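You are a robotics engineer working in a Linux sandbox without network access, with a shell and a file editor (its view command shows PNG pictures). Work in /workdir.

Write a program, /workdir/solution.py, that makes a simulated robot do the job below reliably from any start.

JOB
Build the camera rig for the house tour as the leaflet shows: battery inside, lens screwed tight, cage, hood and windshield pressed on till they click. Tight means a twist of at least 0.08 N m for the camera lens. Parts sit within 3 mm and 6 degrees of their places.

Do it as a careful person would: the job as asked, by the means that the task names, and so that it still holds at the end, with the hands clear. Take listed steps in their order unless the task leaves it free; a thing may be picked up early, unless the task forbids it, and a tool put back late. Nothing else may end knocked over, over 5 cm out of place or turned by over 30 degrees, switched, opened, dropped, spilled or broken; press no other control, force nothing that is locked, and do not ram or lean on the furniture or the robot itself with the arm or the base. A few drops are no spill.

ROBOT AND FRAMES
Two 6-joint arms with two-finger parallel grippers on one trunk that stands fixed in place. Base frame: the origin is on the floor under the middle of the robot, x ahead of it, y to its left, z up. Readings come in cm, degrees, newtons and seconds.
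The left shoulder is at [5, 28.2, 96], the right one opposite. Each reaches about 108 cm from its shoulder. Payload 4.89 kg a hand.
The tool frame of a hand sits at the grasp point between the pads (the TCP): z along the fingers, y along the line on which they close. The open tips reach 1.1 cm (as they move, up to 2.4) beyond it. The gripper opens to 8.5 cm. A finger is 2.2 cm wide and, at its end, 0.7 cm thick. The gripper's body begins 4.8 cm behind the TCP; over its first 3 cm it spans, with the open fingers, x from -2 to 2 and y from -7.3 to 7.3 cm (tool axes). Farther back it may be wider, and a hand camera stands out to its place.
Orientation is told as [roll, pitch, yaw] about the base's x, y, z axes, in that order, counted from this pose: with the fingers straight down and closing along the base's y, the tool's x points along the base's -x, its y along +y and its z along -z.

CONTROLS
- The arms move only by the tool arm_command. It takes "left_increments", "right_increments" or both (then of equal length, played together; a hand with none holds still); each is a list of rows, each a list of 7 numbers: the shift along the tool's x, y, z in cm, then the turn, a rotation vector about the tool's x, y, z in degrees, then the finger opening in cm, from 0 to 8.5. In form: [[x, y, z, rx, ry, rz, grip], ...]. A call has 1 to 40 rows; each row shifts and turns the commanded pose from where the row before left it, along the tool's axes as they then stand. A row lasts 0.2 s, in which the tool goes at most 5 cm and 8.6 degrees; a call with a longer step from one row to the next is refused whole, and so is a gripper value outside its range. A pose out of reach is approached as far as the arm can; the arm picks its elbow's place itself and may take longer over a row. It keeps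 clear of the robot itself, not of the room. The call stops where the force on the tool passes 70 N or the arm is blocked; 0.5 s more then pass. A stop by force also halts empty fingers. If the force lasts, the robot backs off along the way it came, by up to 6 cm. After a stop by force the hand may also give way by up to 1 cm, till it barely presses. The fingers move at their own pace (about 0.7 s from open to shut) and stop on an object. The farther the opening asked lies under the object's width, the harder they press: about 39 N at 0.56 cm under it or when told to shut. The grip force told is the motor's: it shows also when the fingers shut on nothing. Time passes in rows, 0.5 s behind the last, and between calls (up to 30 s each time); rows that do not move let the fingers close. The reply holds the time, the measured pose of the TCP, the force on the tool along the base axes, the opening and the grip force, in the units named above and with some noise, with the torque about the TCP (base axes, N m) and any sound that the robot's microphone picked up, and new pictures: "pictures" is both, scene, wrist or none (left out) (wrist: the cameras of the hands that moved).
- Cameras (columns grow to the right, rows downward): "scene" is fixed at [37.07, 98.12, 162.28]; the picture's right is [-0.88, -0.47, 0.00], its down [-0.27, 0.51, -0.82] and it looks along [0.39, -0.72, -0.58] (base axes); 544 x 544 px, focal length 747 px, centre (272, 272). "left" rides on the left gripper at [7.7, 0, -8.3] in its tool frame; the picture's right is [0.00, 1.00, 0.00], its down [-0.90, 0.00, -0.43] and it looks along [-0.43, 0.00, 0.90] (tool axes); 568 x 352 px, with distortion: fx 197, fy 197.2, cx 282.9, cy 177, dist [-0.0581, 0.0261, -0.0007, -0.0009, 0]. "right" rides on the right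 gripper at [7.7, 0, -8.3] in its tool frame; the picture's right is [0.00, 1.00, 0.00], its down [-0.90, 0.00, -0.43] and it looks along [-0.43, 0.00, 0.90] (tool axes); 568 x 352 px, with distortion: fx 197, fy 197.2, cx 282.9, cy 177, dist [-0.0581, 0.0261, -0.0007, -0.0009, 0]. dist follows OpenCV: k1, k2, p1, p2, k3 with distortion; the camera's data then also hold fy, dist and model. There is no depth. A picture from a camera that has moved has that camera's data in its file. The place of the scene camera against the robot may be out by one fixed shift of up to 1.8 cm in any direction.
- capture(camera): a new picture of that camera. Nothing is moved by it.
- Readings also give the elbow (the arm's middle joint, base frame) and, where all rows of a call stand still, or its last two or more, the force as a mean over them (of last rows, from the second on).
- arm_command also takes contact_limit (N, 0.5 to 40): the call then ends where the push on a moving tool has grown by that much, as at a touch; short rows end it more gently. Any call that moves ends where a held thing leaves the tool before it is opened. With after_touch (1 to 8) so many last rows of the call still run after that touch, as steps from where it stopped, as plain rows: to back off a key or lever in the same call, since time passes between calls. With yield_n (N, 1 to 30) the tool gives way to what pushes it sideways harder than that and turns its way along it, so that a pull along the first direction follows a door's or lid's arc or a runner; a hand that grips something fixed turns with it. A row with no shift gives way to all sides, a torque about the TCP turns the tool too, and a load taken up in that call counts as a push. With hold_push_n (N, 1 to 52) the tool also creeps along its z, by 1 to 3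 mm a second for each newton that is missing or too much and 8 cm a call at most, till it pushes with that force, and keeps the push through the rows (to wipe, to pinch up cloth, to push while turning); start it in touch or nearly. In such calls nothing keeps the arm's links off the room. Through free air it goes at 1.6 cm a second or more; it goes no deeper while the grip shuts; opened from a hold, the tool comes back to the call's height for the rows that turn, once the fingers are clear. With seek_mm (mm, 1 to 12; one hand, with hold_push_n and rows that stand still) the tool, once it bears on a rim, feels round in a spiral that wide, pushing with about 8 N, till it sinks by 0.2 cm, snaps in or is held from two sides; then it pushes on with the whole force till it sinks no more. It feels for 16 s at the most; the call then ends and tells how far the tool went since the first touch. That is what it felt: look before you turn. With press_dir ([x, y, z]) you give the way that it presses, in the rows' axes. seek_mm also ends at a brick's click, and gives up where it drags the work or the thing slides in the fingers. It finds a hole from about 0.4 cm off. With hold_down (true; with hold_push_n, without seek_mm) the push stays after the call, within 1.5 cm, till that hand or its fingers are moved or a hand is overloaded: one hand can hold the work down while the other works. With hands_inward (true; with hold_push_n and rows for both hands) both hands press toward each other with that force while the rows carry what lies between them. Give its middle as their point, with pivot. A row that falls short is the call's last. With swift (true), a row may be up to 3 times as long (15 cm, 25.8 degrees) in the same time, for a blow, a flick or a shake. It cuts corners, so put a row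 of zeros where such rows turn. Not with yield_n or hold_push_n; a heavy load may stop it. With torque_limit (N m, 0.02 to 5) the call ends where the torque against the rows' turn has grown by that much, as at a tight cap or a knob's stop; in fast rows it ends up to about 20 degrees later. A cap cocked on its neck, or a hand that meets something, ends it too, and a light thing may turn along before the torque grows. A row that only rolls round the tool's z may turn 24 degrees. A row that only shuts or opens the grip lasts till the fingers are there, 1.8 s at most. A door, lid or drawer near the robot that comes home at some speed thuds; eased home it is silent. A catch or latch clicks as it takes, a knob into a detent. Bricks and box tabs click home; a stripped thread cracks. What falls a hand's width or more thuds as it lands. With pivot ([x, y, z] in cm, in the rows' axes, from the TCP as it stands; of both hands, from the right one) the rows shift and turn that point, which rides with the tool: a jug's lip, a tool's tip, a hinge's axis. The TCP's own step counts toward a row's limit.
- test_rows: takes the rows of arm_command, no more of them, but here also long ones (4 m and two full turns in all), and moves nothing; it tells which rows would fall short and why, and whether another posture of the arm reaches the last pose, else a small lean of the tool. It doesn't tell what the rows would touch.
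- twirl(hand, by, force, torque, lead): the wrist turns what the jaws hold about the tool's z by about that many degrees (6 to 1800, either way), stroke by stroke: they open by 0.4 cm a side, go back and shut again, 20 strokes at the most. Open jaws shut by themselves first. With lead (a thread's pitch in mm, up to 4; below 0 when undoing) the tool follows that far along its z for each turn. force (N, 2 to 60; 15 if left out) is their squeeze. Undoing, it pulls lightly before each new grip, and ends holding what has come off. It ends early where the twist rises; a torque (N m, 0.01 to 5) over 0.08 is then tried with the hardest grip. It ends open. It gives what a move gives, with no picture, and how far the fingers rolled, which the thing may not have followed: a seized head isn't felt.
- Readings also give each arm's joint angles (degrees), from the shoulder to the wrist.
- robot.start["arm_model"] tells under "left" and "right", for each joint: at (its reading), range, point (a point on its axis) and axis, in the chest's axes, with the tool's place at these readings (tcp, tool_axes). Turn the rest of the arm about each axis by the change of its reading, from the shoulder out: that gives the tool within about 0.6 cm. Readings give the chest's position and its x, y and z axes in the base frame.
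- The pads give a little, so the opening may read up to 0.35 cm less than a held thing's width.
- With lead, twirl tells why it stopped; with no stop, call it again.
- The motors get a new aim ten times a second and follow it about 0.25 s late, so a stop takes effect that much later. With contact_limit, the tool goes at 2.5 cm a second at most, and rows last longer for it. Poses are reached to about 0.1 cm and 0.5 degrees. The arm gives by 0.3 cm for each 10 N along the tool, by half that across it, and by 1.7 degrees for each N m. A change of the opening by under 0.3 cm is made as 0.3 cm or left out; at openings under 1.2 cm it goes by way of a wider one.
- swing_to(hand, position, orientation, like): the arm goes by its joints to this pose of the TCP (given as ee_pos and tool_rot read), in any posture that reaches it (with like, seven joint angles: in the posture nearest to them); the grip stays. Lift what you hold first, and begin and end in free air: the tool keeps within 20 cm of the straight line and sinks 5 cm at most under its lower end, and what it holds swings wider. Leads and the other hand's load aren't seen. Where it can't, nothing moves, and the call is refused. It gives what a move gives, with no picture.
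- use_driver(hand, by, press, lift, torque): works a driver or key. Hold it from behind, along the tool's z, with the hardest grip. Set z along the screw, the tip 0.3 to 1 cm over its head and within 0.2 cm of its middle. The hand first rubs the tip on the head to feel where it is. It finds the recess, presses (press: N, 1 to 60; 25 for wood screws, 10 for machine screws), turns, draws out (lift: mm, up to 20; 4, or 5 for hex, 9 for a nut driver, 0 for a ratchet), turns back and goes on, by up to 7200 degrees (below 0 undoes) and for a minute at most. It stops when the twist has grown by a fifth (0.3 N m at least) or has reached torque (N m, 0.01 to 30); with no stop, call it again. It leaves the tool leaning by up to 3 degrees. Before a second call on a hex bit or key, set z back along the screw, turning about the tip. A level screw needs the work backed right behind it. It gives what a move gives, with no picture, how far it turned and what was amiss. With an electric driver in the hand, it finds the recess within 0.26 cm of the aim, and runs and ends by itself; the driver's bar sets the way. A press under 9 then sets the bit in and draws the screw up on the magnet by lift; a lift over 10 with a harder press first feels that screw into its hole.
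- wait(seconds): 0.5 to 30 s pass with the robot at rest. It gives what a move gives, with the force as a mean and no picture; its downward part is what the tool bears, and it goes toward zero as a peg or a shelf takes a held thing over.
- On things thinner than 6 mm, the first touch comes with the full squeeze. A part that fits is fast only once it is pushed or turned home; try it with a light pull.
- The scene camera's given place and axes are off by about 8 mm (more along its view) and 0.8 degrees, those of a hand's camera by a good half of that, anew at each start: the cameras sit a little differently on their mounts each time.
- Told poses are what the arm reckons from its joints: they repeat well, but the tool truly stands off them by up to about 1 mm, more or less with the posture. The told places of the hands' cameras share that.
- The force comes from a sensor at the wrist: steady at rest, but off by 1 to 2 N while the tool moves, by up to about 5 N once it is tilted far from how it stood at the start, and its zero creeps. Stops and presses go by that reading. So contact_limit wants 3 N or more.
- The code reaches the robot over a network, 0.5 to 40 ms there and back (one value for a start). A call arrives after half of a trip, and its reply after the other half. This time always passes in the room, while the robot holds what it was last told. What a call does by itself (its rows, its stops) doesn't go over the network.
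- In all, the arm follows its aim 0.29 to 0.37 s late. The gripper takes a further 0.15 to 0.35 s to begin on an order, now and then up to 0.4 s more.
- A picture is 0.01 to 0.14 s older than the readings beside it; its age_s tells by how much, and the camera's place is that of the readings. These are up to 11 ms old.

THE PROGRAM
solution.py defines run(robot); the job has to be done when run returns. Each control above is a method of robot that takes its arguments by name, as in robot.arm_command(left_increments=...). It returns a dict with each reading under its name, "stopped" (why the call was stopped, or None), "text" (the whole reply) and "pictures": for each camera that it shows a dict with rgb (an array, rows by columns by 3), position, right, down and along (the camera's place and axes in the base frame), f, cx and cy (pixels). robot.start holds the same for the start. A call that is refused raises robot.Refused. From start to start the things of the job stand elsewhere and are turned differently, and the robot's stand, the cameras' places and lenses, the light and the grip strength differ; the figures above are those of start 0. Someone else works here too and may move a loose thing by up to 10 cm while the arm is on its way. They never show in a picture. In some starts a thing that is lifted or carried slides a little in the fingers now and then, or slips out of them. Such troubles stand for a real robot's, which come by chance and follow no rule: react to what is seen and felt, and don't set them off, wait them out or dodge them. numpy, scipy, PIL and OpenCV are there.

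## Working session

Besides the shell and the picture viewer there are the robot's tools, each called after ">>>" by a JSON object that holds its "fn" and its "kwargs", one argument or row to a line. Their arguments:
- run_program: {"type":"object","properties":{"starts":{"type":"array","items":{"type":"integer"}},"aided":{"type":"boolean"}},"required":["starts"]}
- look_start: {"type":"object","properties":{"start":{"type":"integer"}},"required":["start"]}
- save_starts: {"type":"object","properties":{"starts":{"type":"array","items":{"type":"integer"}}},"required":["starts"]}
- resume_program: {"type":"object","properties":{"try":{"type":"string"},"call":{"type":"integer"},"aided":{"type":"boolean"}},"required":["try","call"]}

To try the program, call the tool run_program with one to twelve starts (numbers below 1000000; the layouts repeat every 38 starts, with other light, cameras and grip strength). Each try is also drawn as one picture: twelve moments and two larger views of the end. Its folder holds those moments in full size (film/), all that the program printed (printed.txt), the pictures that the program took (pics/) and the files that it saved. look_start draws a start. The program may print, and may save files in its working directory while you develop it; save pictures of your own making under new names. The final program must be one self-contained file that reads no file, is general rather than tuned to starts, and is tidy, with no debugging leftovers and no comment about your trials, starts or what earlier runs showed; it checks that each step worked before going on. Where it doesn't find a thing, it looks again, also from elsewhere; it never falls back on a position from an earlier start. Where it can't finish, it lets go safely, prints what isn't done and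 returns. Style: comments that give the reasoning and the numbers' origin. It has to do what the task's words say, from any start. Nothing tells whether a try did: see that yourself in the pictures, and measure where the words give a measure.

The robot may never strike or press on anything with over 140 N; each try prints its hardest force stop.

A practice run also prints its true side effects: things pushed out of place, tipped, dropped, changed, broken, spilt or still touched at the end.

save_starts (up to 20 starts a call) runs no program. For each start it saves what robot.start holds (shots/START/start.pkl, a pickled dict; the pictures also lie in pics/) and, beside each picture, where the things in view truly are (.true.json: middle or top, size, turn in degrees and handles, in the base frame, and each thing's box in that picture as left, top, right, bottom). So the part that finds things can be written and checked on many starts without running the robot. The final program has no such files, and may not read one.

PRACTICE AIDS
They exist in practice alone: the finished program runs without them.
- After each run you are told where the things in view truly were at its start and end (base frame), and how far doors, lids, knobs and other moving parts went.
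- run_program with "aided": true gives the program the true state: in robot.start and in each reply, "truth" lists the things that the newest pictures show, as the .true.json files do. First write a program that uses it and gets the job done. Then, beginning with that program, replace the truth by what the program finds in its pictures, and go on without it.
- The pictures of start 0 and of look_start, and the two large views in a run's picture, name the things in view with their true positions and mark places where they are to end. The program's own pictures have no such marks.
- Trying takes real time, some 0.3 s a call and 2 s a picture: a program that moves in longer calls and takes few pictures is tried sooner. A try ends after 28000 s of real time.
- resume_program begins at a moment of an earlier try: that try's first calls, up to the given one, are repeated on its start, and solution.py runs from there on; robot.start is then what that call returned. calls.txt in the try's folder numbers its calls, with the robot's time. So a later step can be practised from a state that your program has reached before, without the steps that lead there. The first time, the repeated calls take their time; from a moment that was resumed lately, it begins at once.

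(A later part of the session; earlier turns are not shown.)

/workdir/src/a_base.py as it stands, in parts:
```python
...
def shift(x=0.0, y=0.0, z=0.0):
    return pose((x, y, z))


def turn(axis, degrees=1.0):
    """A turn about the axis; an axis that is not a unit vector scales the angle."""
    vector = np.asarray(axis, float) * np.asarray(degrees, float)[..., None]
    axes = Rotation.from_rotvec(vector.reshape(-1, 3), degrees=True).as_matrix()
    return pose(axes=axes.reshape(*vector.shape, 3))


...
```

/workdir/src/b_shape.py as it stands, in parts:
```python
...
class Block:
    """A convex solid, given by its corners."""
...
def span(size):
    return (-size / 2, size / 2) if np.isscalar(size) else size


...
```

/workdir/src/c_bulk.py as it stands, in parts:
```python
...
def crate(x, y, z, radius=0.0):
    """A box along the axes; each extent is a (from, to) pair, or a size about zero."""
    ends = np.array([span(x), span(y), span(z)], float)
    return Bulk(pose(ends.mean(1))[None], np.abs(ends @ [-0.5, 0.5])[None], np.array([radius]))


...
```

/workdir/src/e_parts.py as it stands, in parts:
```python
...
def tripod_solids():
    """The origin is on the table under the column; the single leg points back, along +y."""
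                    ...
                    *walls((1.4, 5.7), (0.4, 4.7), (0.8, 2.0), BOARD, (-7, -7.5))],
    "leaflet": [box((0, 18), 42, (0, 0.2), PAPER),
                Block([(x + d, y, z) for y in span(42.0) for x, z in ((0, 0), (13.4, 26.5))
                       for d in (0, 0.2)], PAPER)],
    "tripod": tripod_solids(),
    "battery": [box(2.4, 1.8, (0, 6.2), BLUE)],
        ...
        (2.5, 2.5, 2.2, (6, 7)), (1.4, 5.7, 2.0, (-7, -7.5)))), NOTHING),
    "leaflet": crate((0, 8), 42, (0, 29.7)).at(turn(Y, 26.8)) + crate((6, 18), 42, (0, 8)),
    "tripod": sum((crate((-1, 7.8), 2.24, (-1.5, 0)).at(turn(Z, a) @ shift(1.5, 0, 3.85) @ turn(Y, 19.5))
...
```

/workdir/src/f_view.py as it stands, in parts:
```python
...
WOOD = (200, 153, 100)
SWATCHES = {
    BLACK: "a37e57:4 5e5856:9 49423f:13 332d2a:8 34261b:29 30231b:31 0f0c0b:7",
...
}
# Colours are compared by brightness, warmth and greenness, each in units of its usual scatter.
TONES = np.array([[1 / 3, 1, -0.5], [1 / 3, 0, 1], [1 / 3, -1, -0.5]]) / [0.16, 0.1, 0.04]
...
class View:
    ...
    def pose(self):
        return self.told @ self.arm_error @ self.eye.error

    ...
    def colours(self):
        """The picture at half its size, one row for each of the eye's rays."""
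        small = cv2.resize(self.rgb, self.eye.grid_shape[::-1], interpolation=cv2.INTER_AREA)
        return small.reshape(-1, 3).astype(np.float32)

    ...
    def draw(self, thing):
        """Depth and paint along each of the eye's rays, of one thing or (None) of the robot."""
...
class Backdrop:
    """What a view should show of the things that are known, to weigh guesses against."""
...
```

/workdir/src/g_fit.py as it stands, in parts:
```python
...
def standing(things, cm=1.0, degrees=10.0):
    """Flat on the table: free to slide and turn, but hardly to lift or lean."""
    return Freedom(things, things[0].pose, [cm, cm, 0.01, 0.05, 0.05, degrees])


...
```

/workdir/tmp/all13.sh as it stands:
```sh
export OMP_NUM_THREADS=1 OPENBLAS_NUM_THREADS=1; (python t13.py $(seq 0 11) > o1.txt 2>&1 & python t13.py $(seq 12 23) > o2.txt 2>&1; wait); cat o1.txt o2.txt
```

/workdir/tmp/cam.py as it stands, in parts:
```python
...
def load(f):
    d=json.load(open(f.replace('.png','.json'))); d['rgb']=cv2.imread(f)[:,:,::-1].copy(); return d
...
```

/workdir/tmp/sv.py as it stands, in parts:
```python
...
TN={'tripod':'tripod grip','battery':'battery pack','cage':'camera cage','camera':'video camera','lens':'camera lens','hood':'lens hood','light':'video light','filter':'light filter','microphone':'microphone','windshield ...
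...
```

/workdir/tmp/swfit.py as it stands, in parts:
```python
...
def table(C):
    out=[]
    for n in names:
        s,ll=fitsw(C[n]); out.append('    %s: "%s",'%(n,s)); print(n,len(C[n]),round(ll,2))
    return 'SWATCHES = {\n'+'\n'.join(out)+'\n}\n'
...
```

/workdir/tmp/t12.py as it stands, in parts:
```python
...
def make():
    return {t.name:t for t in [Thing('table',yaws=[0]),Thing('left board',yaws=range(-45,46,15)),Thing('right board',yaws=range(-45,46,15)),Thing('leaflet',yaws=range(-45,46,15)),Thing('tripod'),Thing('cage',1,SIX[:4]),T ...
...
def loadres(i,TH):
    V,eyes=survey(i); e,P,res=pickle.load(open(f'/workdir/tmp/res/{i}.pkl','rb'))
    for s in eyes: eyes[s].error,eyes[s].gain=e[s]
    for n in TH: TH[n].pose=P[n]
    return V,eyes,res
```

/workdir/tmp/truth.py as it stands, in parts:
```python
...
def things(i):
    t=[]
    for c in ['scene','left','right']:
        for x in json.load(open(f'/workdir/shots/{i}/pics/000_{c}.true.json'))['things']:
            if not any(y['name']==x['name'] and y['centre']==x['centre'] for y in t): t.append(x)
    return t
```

View /workdir/tmp/a.png

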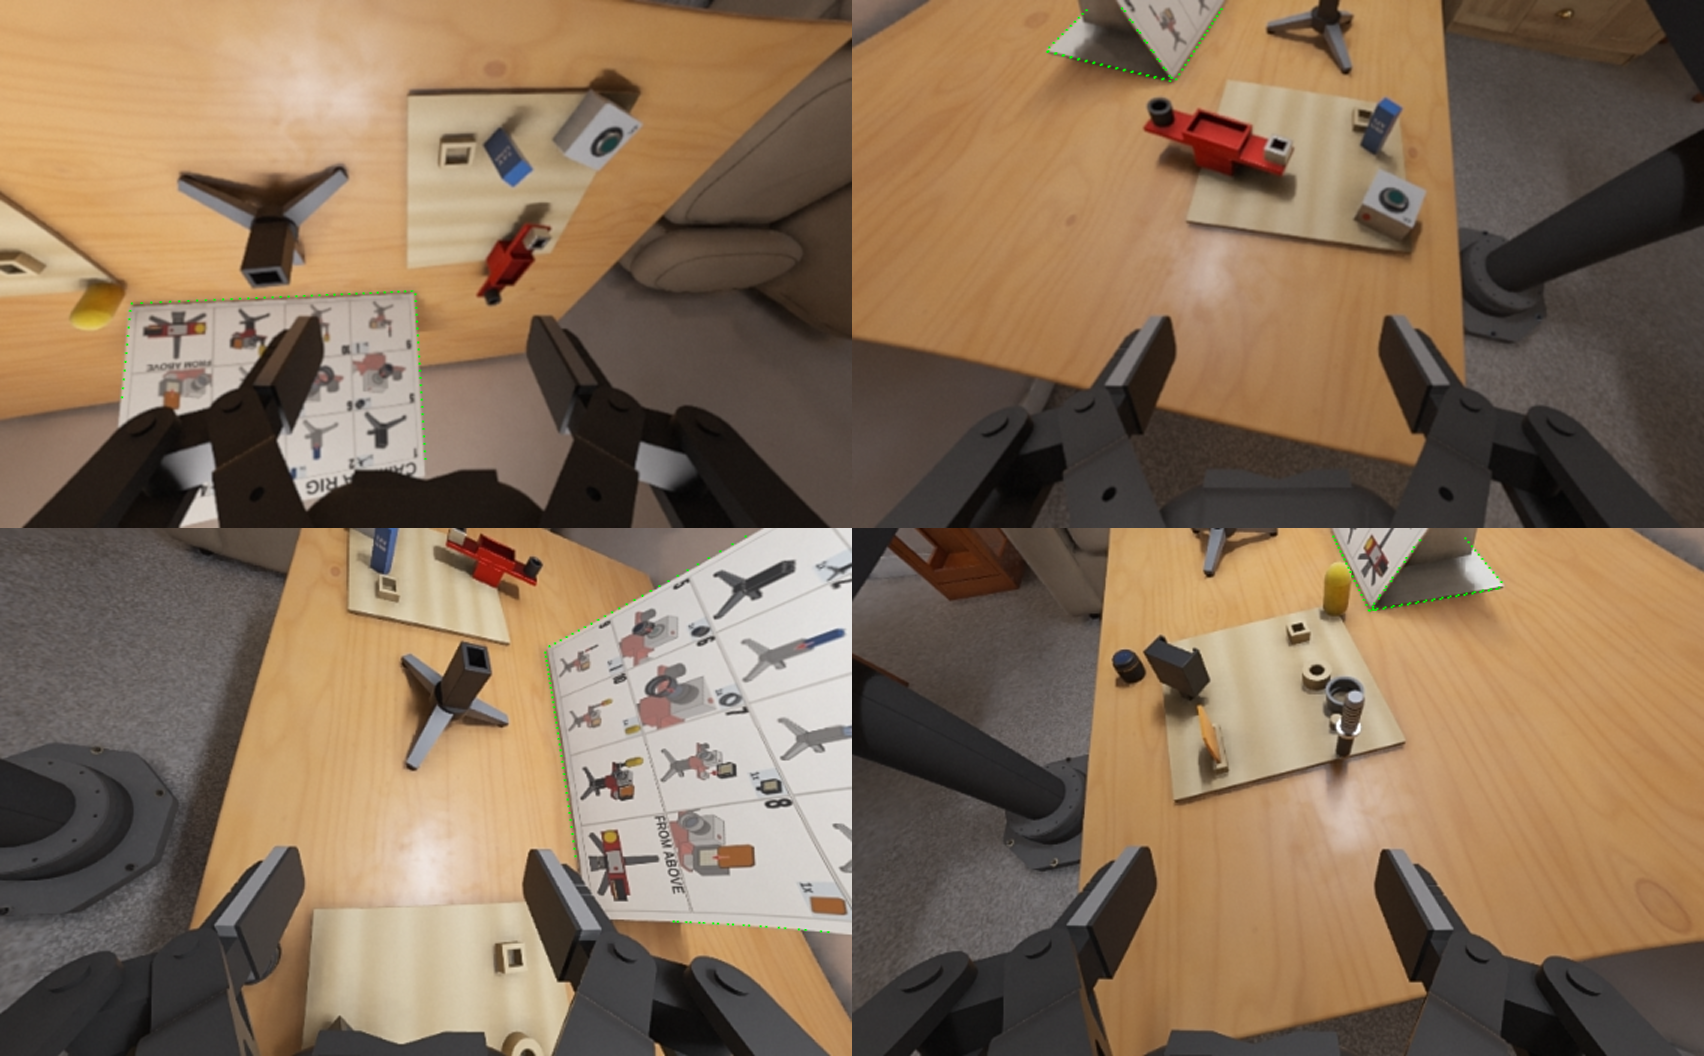

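```bash
cd /workdir && python - <<'E'
s=open('src/e_parts.py').read()
a=s.index('    "leaflet": [box'); b=s.index('    "tripod": tripod_solids()')
s=s[:a]+'''    "leaflet": [box((0.5, 19.5), 42, (0, 0.15), PAPER), box((14, 14.2), 26, (0, 24), PAPER),
                Block([(x + d, y, z) for y in span(42.1) for x, z in ((0, 0.1), (14.9, 26.6))
                       for d in (0, 0.15)], PAPER)],
'''+s[b:]
s=s.replace('crate((0, 8), 42, (0, 29.7)).at(turn(Y, 26.8)) + crate((6, 18), 42, (0, 8))','crate((0, 9), 42, (0, 30.5)).at(turn(Y, 29.3)) + crate((8, 19.5), 42, (0, 14))')
open('src/e_parts.py','w').write(s)
E
cd tmp && cat > t20.py <<'E'
from t12 import *
import swfit
TH=make(); C={n:[] for n in swfit.names}; rng=np.random.default_rng(0)
for i in range(24):
    V,eyes,res=loadres(i,TH); tr={t['name']:t for t in things(i)}; cal=pickle.load(open('cal.pkl','rb'))[i]
    TH['leaflet'].pose=TH['leaflet'].pose@shift(-.4); fit(V,[standing([TH['leaflet']])],[],(3,2,1))
    for n,x in TH.items():
        if n in cal[1]: x.pose=cal[1][n]
    S=[x for n,x in TH.items() if TN.get(n) not in tr or np.linalg.norm(x.middle-tr[TN[n]]['centre'])<1.2]
    for v in V:
        b=Backdrop(v,S); p=b.paint.copy(); p[v.draw(None)[0][::2]]=-1; p[v.draw(None)[0][1::2]]=-1
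        pm=p.reshape(v.eye.grid_shape); core=(ndimage.minimum_filter(pm,2)==ndimage.maximum_filter(pm,2)).ravel()
        for k,n in enumerate(swfit.names):
            c=v.colours[core&(p==k)]*v.eye.gain; C[n].append(c[rng.random(len(c))<(1 if k<PAPER else .02)])
C={n:np.vstack(c) for n,c in C.items()}; pickle.dump(C,open('C2.pkl','wb'))
t=swfit.table(C); print(t)
s=open('/workdir/src/f_view.py').read(); a=s.index('SWATCHES = {'); b=s.index('# Colours are compared'); open('/workdir/src/f_view.py','w').write(s[:a]+t+s[b:])
E
python t20.py | tail -18; bash all13.sh
```

```text
SWATCHES = {
    BLACK: "5e5a58:12 67503a:5 403b39:15 34261c:29 2f251e:31 180b0a:2 0f0d0c:6",
    GREY: "848080:64 5b504a:14 523f31:16 332e2a:5",
    PALE: "b4afac:70 857669:12 7b6c5e:12 64503f:6",
    METAL: "c2bab6:13 857972:19 8b7056:9 64564a:22 5e4d3e:23 654933:7 3f1814:6",
    RED: "ec8b81:8 da5349:7 ae2c22:26 752b1c:11 85180c:11 711610:30 4b0604:6",
    BLUE: "8392b5:11 526b9b:13 4166a0:14 635f68:11 625551:9 3d455d:25 3c3c47:17",
    GLASS: "c8c7cb:6 7b7980:9 53535f:16 47495a:18 393f53:51",
    GREEN: "e6e8eb:6 737a76:11 44514d:14 304340:14 28423f:21 213e3c:26 193d3c:7",
    ORANGE: "d2a779:5 ba854d:11 b87d3d:19 bc7b34:15 b97226:21 9b5c20:17 915621:12",
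    YELLOW: "c3a260:8 c7aa4f:11 c0a23b:15 bd9e2e:28 916a17:13 7f5c25:11 7f5919:14",
    PANEL: "a5906e:44 847051:32 725d3e:16 5e5141:8",
    PAPER: "c8bcb2:83 95695f:5 6c6157:12",
    BOARD: "c8b28e:95 69533a:5",
    TABLE: "d6ae84:10 cea06c:15 c79661:30 be8d58:45",
    ROOM: "918379:14 786d67:42 635851:19 5e4e41:14 4f2a17:3 292523:8",
}

0 33s 
1 29s microphone g1.8 s0.43 d36.0 tilt 87/90 dy-0
2 32s 
3 33s left board g2.5 s0.33 ; windshield g1.5 s0.77 d0.7 tilt 1/0 dy4; microphone g2.1 s0.41 d24.6 tilt 94/0 dy-4
4 35s camera g2.7 s0.77 d1.0 tilt 8/9 dy-10
5 32s 
6 34s microphone g1.6 s0.42 d35.2 tilt 93/0 dy-7
7 33s hood g2.5 s0.61 d0.1 tilt 153/26 dy-6
8 32s 
9 34s lens g2.3 s0.70 d0.5 tilt 173/21 dy-2
10 31s 
11 31s 
12 33s 
13 29s right board g2.2 s0.21 ; filter g1.0 s0.30 d98.2 tilt 85/3 dy-17
14 31s 
15 32s 
16 32s 
17 33s 
18 32s 
19 32s 
20 34s 
21 34s left board g2.2 s0.26 ; leaflet g1.9 s0.38 ; filter g2.4 s0.08 d65.6 tilt 102/3 dy-11; microphone g1.3 s0.36 d68.3 tilt 95/0 dy2
22 32s 
23 32s 
```

```bash
cd /workdir; ls; ls src tmp; wc -l src/*.py; cat src/a_base.py src/b_shape.py
```

```text
pics
runs
shots
solution.py
src
start0
tmp
src:
a_base.py
b_shape.py
c_bulk.py
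d_robot.py
e_parts.py
f_view.py
g_fit.py
h_search.py

tmp:
C.pkl
C2.pkl
__pycache__
a.png
all13.sh
b.png
ba.py
cal.pkl
cam.py
col.pkl
cov.py
crops.py
dev.py
dimfit.py
dims.json
dims.py
exp.py
explore1.py
eyes.pkl
hand0.py
kin.py
models0.py
mot.py
o1.txt
o2.txt
old_c_view.py
ortho.py
res
scenes0.png
scenes12.png
scenes18.png
scenes24.png
scenes30.png
scenes6.png
show2.py
show3.py
survey_prog.py
sv.py
sw.txt
swfit.py
t1.py
t10.py
t11.py
t12.py
t13.py
t14.py
t15.py
t16.py
t17.py
t18.py
t19.py
t2.py
t20.py
t3.py
t4.py
t5.py
t6.py
t7.py
t8.py
t9.py
truth.py
   94 src/a_base.py
  182 src/b_shape.py
   86 src/c_bulk.py
  132 src/d_robot.py
  124 src/e_parts.py
  159 src/f_view.py
  156 src/g_fit.py
  165 src/h_search.py
 1098 total
import functools
import itertools

import cv2
import numpy as np
from scipy import ndimage
from scipy.spatial import ConvexHull
from scipy.spatial.transform import Rotation

# ----------------------------------------------------------------------------------------------
# Poses: 4 x 4 matrices or stacks of them, lengths in cm, angles in degrees
# ----------------------------------------------------------------------------------------------

X, Y, Z = np.eye(3)
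FINGERS_DOWN = np.diag([-1.0, 1.0, -1.0])       # the tool's axes at roll = pitch = yaw = 0


def unit(v):
    v = np.asarray(v, float)
    return v / np.maximum(np.linalg.norm(v, axis=-1, keepdims=True), 1e-12)


def pose(place=(0, 0, 0), axes=np.eye(3)):
    """One pose, or a stack of them where places or axes are stacked."""
    T = np.zeros(np.broadcast_shapes(np.shape(place)[:-1], np.shape(axes)[:-2]) + (4, 4))
    T[..., :3, :3], T[..., :3, 3], T[..., 3, 3] = axes, place, 1
    return T


def shift(x=0.0, y=0.0, z=0.0):
    return pose((x, y, z))


def turn(axis, degrees=1.0):
    """A turn about the axis; an axis that is not a unit vector scales the angle."""
    vector = np.asarray(axis, float) * np.asarray(degrees, float)[..., None]
    axes = Rotation.from_rotvec(vector.reshape(-1, 3), degrees=True).as_matrix()
    return pose(axes=axes.reshape(*vector.shape, 3))


def inv(T):
    axes = np.swapaxes(T[..., :3, :3], -1, -2)
    return pose(-(axes @ T[..., :3, 3:])[..., 0], axes)


def apply(T, points):
    """Points (n, 3) moved by one pose, or by each of a stack of poses."""
    points = np.asarray(points, float)
    if T.ndim == 2:
        return points @ T[:3, :3].T + T[:3, 3]
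    return points @ np.swapaxes(T[..., :3, :3], -1, -2) + T[..., None, :3, 3]


def turn_vector(T):
    return Rotation.from_matrix(T[..., :3, :3]).as_rotvec(degrees=True)


def angle_between(a, b):
    return np.degrees(np.arccos(np.clip((unit(a) * unit(b)).sum(-1), -1, 1)))


def angle_about(axis, a, b):
    """The signed angle from a to b, seen along the unit axis."""
    flat = (a * b).sum(-1) - (a * axis).sum(-1) * (b * axis).sum(-1)
    return np.degrees(np.arctan2((np.cross(a, b) * axis).sum(-1), flat))


def align(a, b):
    """The shortest turn that takes direction a to direction b."""
    return turn(unit(np.cross(a, b)), angle_between(a, b))


def frame(place, z, x):
    """The pose at place with this z axis, and its x axis as near to x as can be."""
    z = unit(z)
    y = unit(np.cross(z, x))
    return pose(place, np.stack(np.broadcast_arrays(np.cross(y, z), y, z), -1))


def blend(A, B, shares):
    between = pose(A[:3, 3] + np.multiply.outer(shares, B[:3, 3] - A[:3, 3]), A[:3, :3])
    return between @ turn(turn_vector(inv(A) @ B), shares)


def gap(A, B):
    """The distance and the angle between two poses."""
    D = inv(A) @ B
    cosine = (D[..., 0, 0] + D[..., 1, 1] + D[..., 2, 2] - 1) / 2
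    return np.linalg.norm(D[..., :3, 3], axis=-1), np.degrees(np.arccos(np.clip(cosine, -1, 1)))


def wrap(degrees):
    return (degrees + 180) % 360 - 180


# ----------------------------------------------------------------------------------------------
# Solids: what a thing should look like from a given eye point
# ----------------------------------------------------------------------------------------------

(BLACK, GREY, PALE, METAL, RED, BLUE, GLASS, GREEN, ORANGE, YELLOW, PANEL, PAPER, BOARD, TABLE,
 ROOM) = range(15)              # paints; ROOM stands for all that lies round the table


def spread_on_sphere(count):
    """Unit vectors on a Fibonacci spiral."""
    z, a = 1 - (2 * np.arange(count) + 1) / count, 2.399963 * np.arange(count)
    return np.c_[np.sqrt(1 - z * z) * np.cos(a), np.sqrt(1 - z * z) * np.sin(a), z]


DIRECTIONS = spread_on_sphere(150)      # about 17 degrees apart


class Block:
    """A convex solid, given by its corners."""

    def __init__(self, corners, paint):
        self.corners, self.paint = np.array(corners, float), paint
        hull = ConvexHull(self.corners)
        self.planes = np.unique(hull.equations.round(7), axis=0)
        on = np.abs(self.corners @ self.planes[:, :3].T + self.planes[:, 3]) < 1e-5
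        self.edges = [(self.corners[i], self.corners[j])
                      for i, j in itertools.combinations(hull.vertices, 2)
                      if (on[i] & on[j]).sum() >= 2]


class Turned:
    """A solid turned about an axis along z; its profile is a list of (radius, z)."""

    def __init__(self, profile, paint, centre=(0, 0)):
        self.profile, self.paint, self.centre = np.array(profile, float), paint, centre


def span(size):
    return (-size / 2, size / 2) if np.isscalar(size) else size


def box(x, y, z, paint):
    """Each extent is a (from, to) pair, or a size about zero."""
    return Block(list(itertools.product(span(x), span(y), span(z))), paint)


def walls(outer, inner, z, paint, centre=(0, 0)):
    """The four walls of a rectangular socket; outer and inner are sizes along x and y."""
    (a, b), (c, d), (x, y) = np.array(outer) / 2, np.array(inner) / 2, centre
    return [box(np.add(x, xs), np.add(y, ys), z, paint) for xs, ys in (
        ((-a, a), (d, b)), ((-a, a), (-b, -d)), ((c, a), (-d, d)), ((-a, -c), (-d, d)))]


class Shape:
    """A union of solids that can be hit by rays and tells where its edges are seen."""

    SPACING = 0.237     # between the points on an edge: 2 to 4 pixels at the usual distances

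    def __init__(self, solids):
        self.blocks = [s for s in solids if isinstance(s, Block)]
        self.turned = [s for s in solids if isinstance(s, Turned)]
        most = max([len(b.planes) for b in self.blocks], default=1)
        self.planes = np.array([np.resize(b.planes, (most, 4)) for b in self.blocks])
        self.planes = self.planes.reshape(-1, most, 4)
        self.cones = np.array([[*s.centre, *a, *(b - a)] for s in self.turned
                               for a, b in zip(s.profile, s.profile[1:])]).reshape(-1, 6)
        self.paints = np.array([b.paint for b in self.blocks]
                               + [s.paint for s in self.turned for _ in s.profile[1:]])
        points, tangents = [], []
        for a, b in (edge for block in self.blocks for edge in block.edges):
            share = self.shares(np.linalg.norm(b - a))
            points.append(a + share[:, None] * (b - a))
            tangents.append(np.tile(unit(b - a), (len(share), 1)))
        for s in self.turned:
            for radius, z in np.unique(s.profile[s.profile[:, 0] > 0], axis=0):
                a = 2 * np.pi * self.shares(2 * np.pi * radius)
                points.append(np.c_[radius * np.cos(a), radius * np.sin(a), 0 * a] + [*s.centre, z])
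                tangents.append(np.c_[-np.sin(a), np.cos(a), 0 * a])
        self.points, self.tangents = np.vstack(points), np.vstack(tangents)
        self.sides = np.array([[cx, cy, r + s * dr, z + s * dz, dr, dz]
                               for cx, cy, r, z, dr, dz in self.cones if abs(dz) > 0.05
                               for s in self.shares(np.hypot(dr, dz))]).reshape(-1, 6)
        self.hull = self.points[ConvexHull(self.points).vertices]
        self.low, self.high = self.points.min(0), self.points.max(0)
        self.middle = (self.low + self.high) / 2
        self.radius = np.linalg.norm(self.points - self.middle, axis=1).max() + 0.1

    def shares(self, length):
        count = int(length / self.SPACING) + 1
        return (np.arange(count) + 0.5) / count

    def cast(self, eye, rays):
        """For unit rays from the eye: distance to the first surface, its normal, its paint."""
        depth, normal = np.full(len(rays), np.inf), np.zeros((len(rays), 3))
        paint = np.full(len(rays), -1)
        toward = self.middle - eye
        near = np.flatnonzero(toward @ toward - (rays @ toward) ** 2 < self.radius ** 2)
        rays, each = rays[near], np.arange(len(near))
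        if len(near) and self.blocks:
            slope = (rays @ self.planes[..., :3].reshape(-1, 3).T + 1e-12).reshape(
                len(rays), *self.planes.shape[:2])
            t = -(self.planes[..., :3] @ eye + self.planes[..., 3]) / slope
            entering = np.where(slope < 0, t, -np.inf)
            first = entering.max(2)
            first[(first > np.where(slope > 0, t, np.inf).min(2)) | (first < 0)] = np.inf
            which = first.argmin(1)
            depth[near], paint[near] = first[each, which], self.paints[which]
            normal[near] = self.planes[which, entering[each, which].argmax(1), :3]
        if len(near) and len(self.cones):
            cx, cy, r, z, dr, dz = self.cones.T
            climb = rays[:, 2:] + 1e-9
            u, v = rays[:, :1] / climb, rays[:, 1:2] / climb
            ax, ay = eye[0] - cx + u * (z - eye[2]), eye[1] - cy + v * (z - eye[2])
            a = (u * u + v * v) * dz * dz - dr * dr + 1e-12
            b = (ax * u + ay * v) * dz - r * dr
            with np.errstate(invalid="ignore"):
                root = np.sqrt(b * b - a * (ax * ax + ay * ay - r * r))
            s = np.stack([(-b - root) / a, (-b + root) / a])
            t = (z + s * dz - eye[2]) / climb
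            t = np.where((s >= 0) & (s <= 1) & (t > 0), t, np.inf).min(0)
            which = t.argmin(1)
            won = t[each, which] < depth[near]
            t, which, near = t[each, which][won], which[won], near[won]
            outward = unit(eye[:2] + t[:, None] * rays[won, :2] - self.cones[which, :2])
            n = unit(np.c_[outward * dz[which, None], -dr[which]])
            normal[near] = -n * np.sign((n * rays[won]).sum(1, keepdims=True))
            depth[near], paint[near] = t, self.paints[len(self.blocks) + which]
        paint[np.isinf(depth)] = -1
        return depth, normal, paint

    def contours(self, eye):
        """Points and tangents where the turned solids curve out of sight."""
        cx, cy, r, z, dr, dz = self.sides.T
        ex, ey = eye[0] - cx, eye[1] - cy
        with np.errstate(invalid="ignore"):
            half = np.arccos((r + (eye[2] - z) * dr / dz) / (np.hypot(ex, ey) + 1e-9))
        a = np.arctan2(ey, ex) + np.stack([half, -half])
        points = np.stack([cx + r * np.cos(a), cy + r * np.sin(a), z + 0 * a], -1)
        tangents = unit(np.stack([dr * np.cos(a), dr * np.sin(a), dz + 0 * a], -1))
        return points.reshape(-1, 3), tangents.reshape(-1, 3)

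    def outline(self, eye, step=1):
        """The edge points that the eye sees, the direction across each edge, and the paints
        (-1: whatever lies behind) and normals on its two sides.

        A ray just to either side of a point tells whether something hides it, and whether it
        is an edge at all or only a seam between two solids."""
        points, tangents = (np.vstack(pair) for pair in
                            zip((self.points, self.tangents), self.contours(eye)))
        index = np.flatnonzero(~np.isnan(points[:, 0]))[::step]
        points, tangents = points[index], tangents[index]
        distance = np.linalg.norm(points - eye, axis=1)
        across = np.cross(tangents, unit(points - eye))
        end_on = np.linalg.norm(across, axis=1) < 0.3
        across = unit(across)
        rays = unit(np.vstack([points - 0.003 * across, points + 0.003 * across]) - eye)
        depth, normal, paint = (np.reshape(v, (2, len(points), *v.shape[1:]))
                                for v in self.cast(eye, rays))
        depth = np.minimum(depth - distance, 9.0)
        real = ((paint[0] != paint[1]) | (np.abs(depth[0] - depth[1]) > 0.3)
                | ((normal[0] * normal[1]).sum(1) < 0.75))
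        seen = real & ~end_on & (np.abs(depth.min(0)) < 0.3) & (depth.max(0) > -0.08)
        return points[seen], across[seen], paint[:, seen], normal[:, seen]


    def faces(self):
        """As seen from each of the DIRECTIONS: evenly spread points on the visible surface, their
        paints, and the area of the silhouette. The first few points are evenly spread too."""
        spots = 2 * ((np.arange(1500)[:, None] * [0.7548777, 0.5698403]) % 1) - 1   # R2 sequence
        points, paints, areas = [], [], []
        for F in frame(self.middle, DIRECTIONS, X):
            reach = np.abs(apply(inv(F), self.points)[:, :2]).max(0)
            eye = apply(F, 10 * self.radius * Z)
            rays = unit(apply(F, np.c_[spots * reach * 1.1, np.zeros(len(spots))]) - eye)
            depth, _, paint = self.cast(eye, rays)
            hits = np.resize(np.flatnonzero(paint >= 0), 400)
            points.append(eye + depth[hits, None] * rays[hits])
            paints.append(paint[hits])
            areas.append(np.mean(paint >= 0) * 4.84 * reach.prod())
        return np.array(points, np.float32), np.array(paints), np.array(areas)
```

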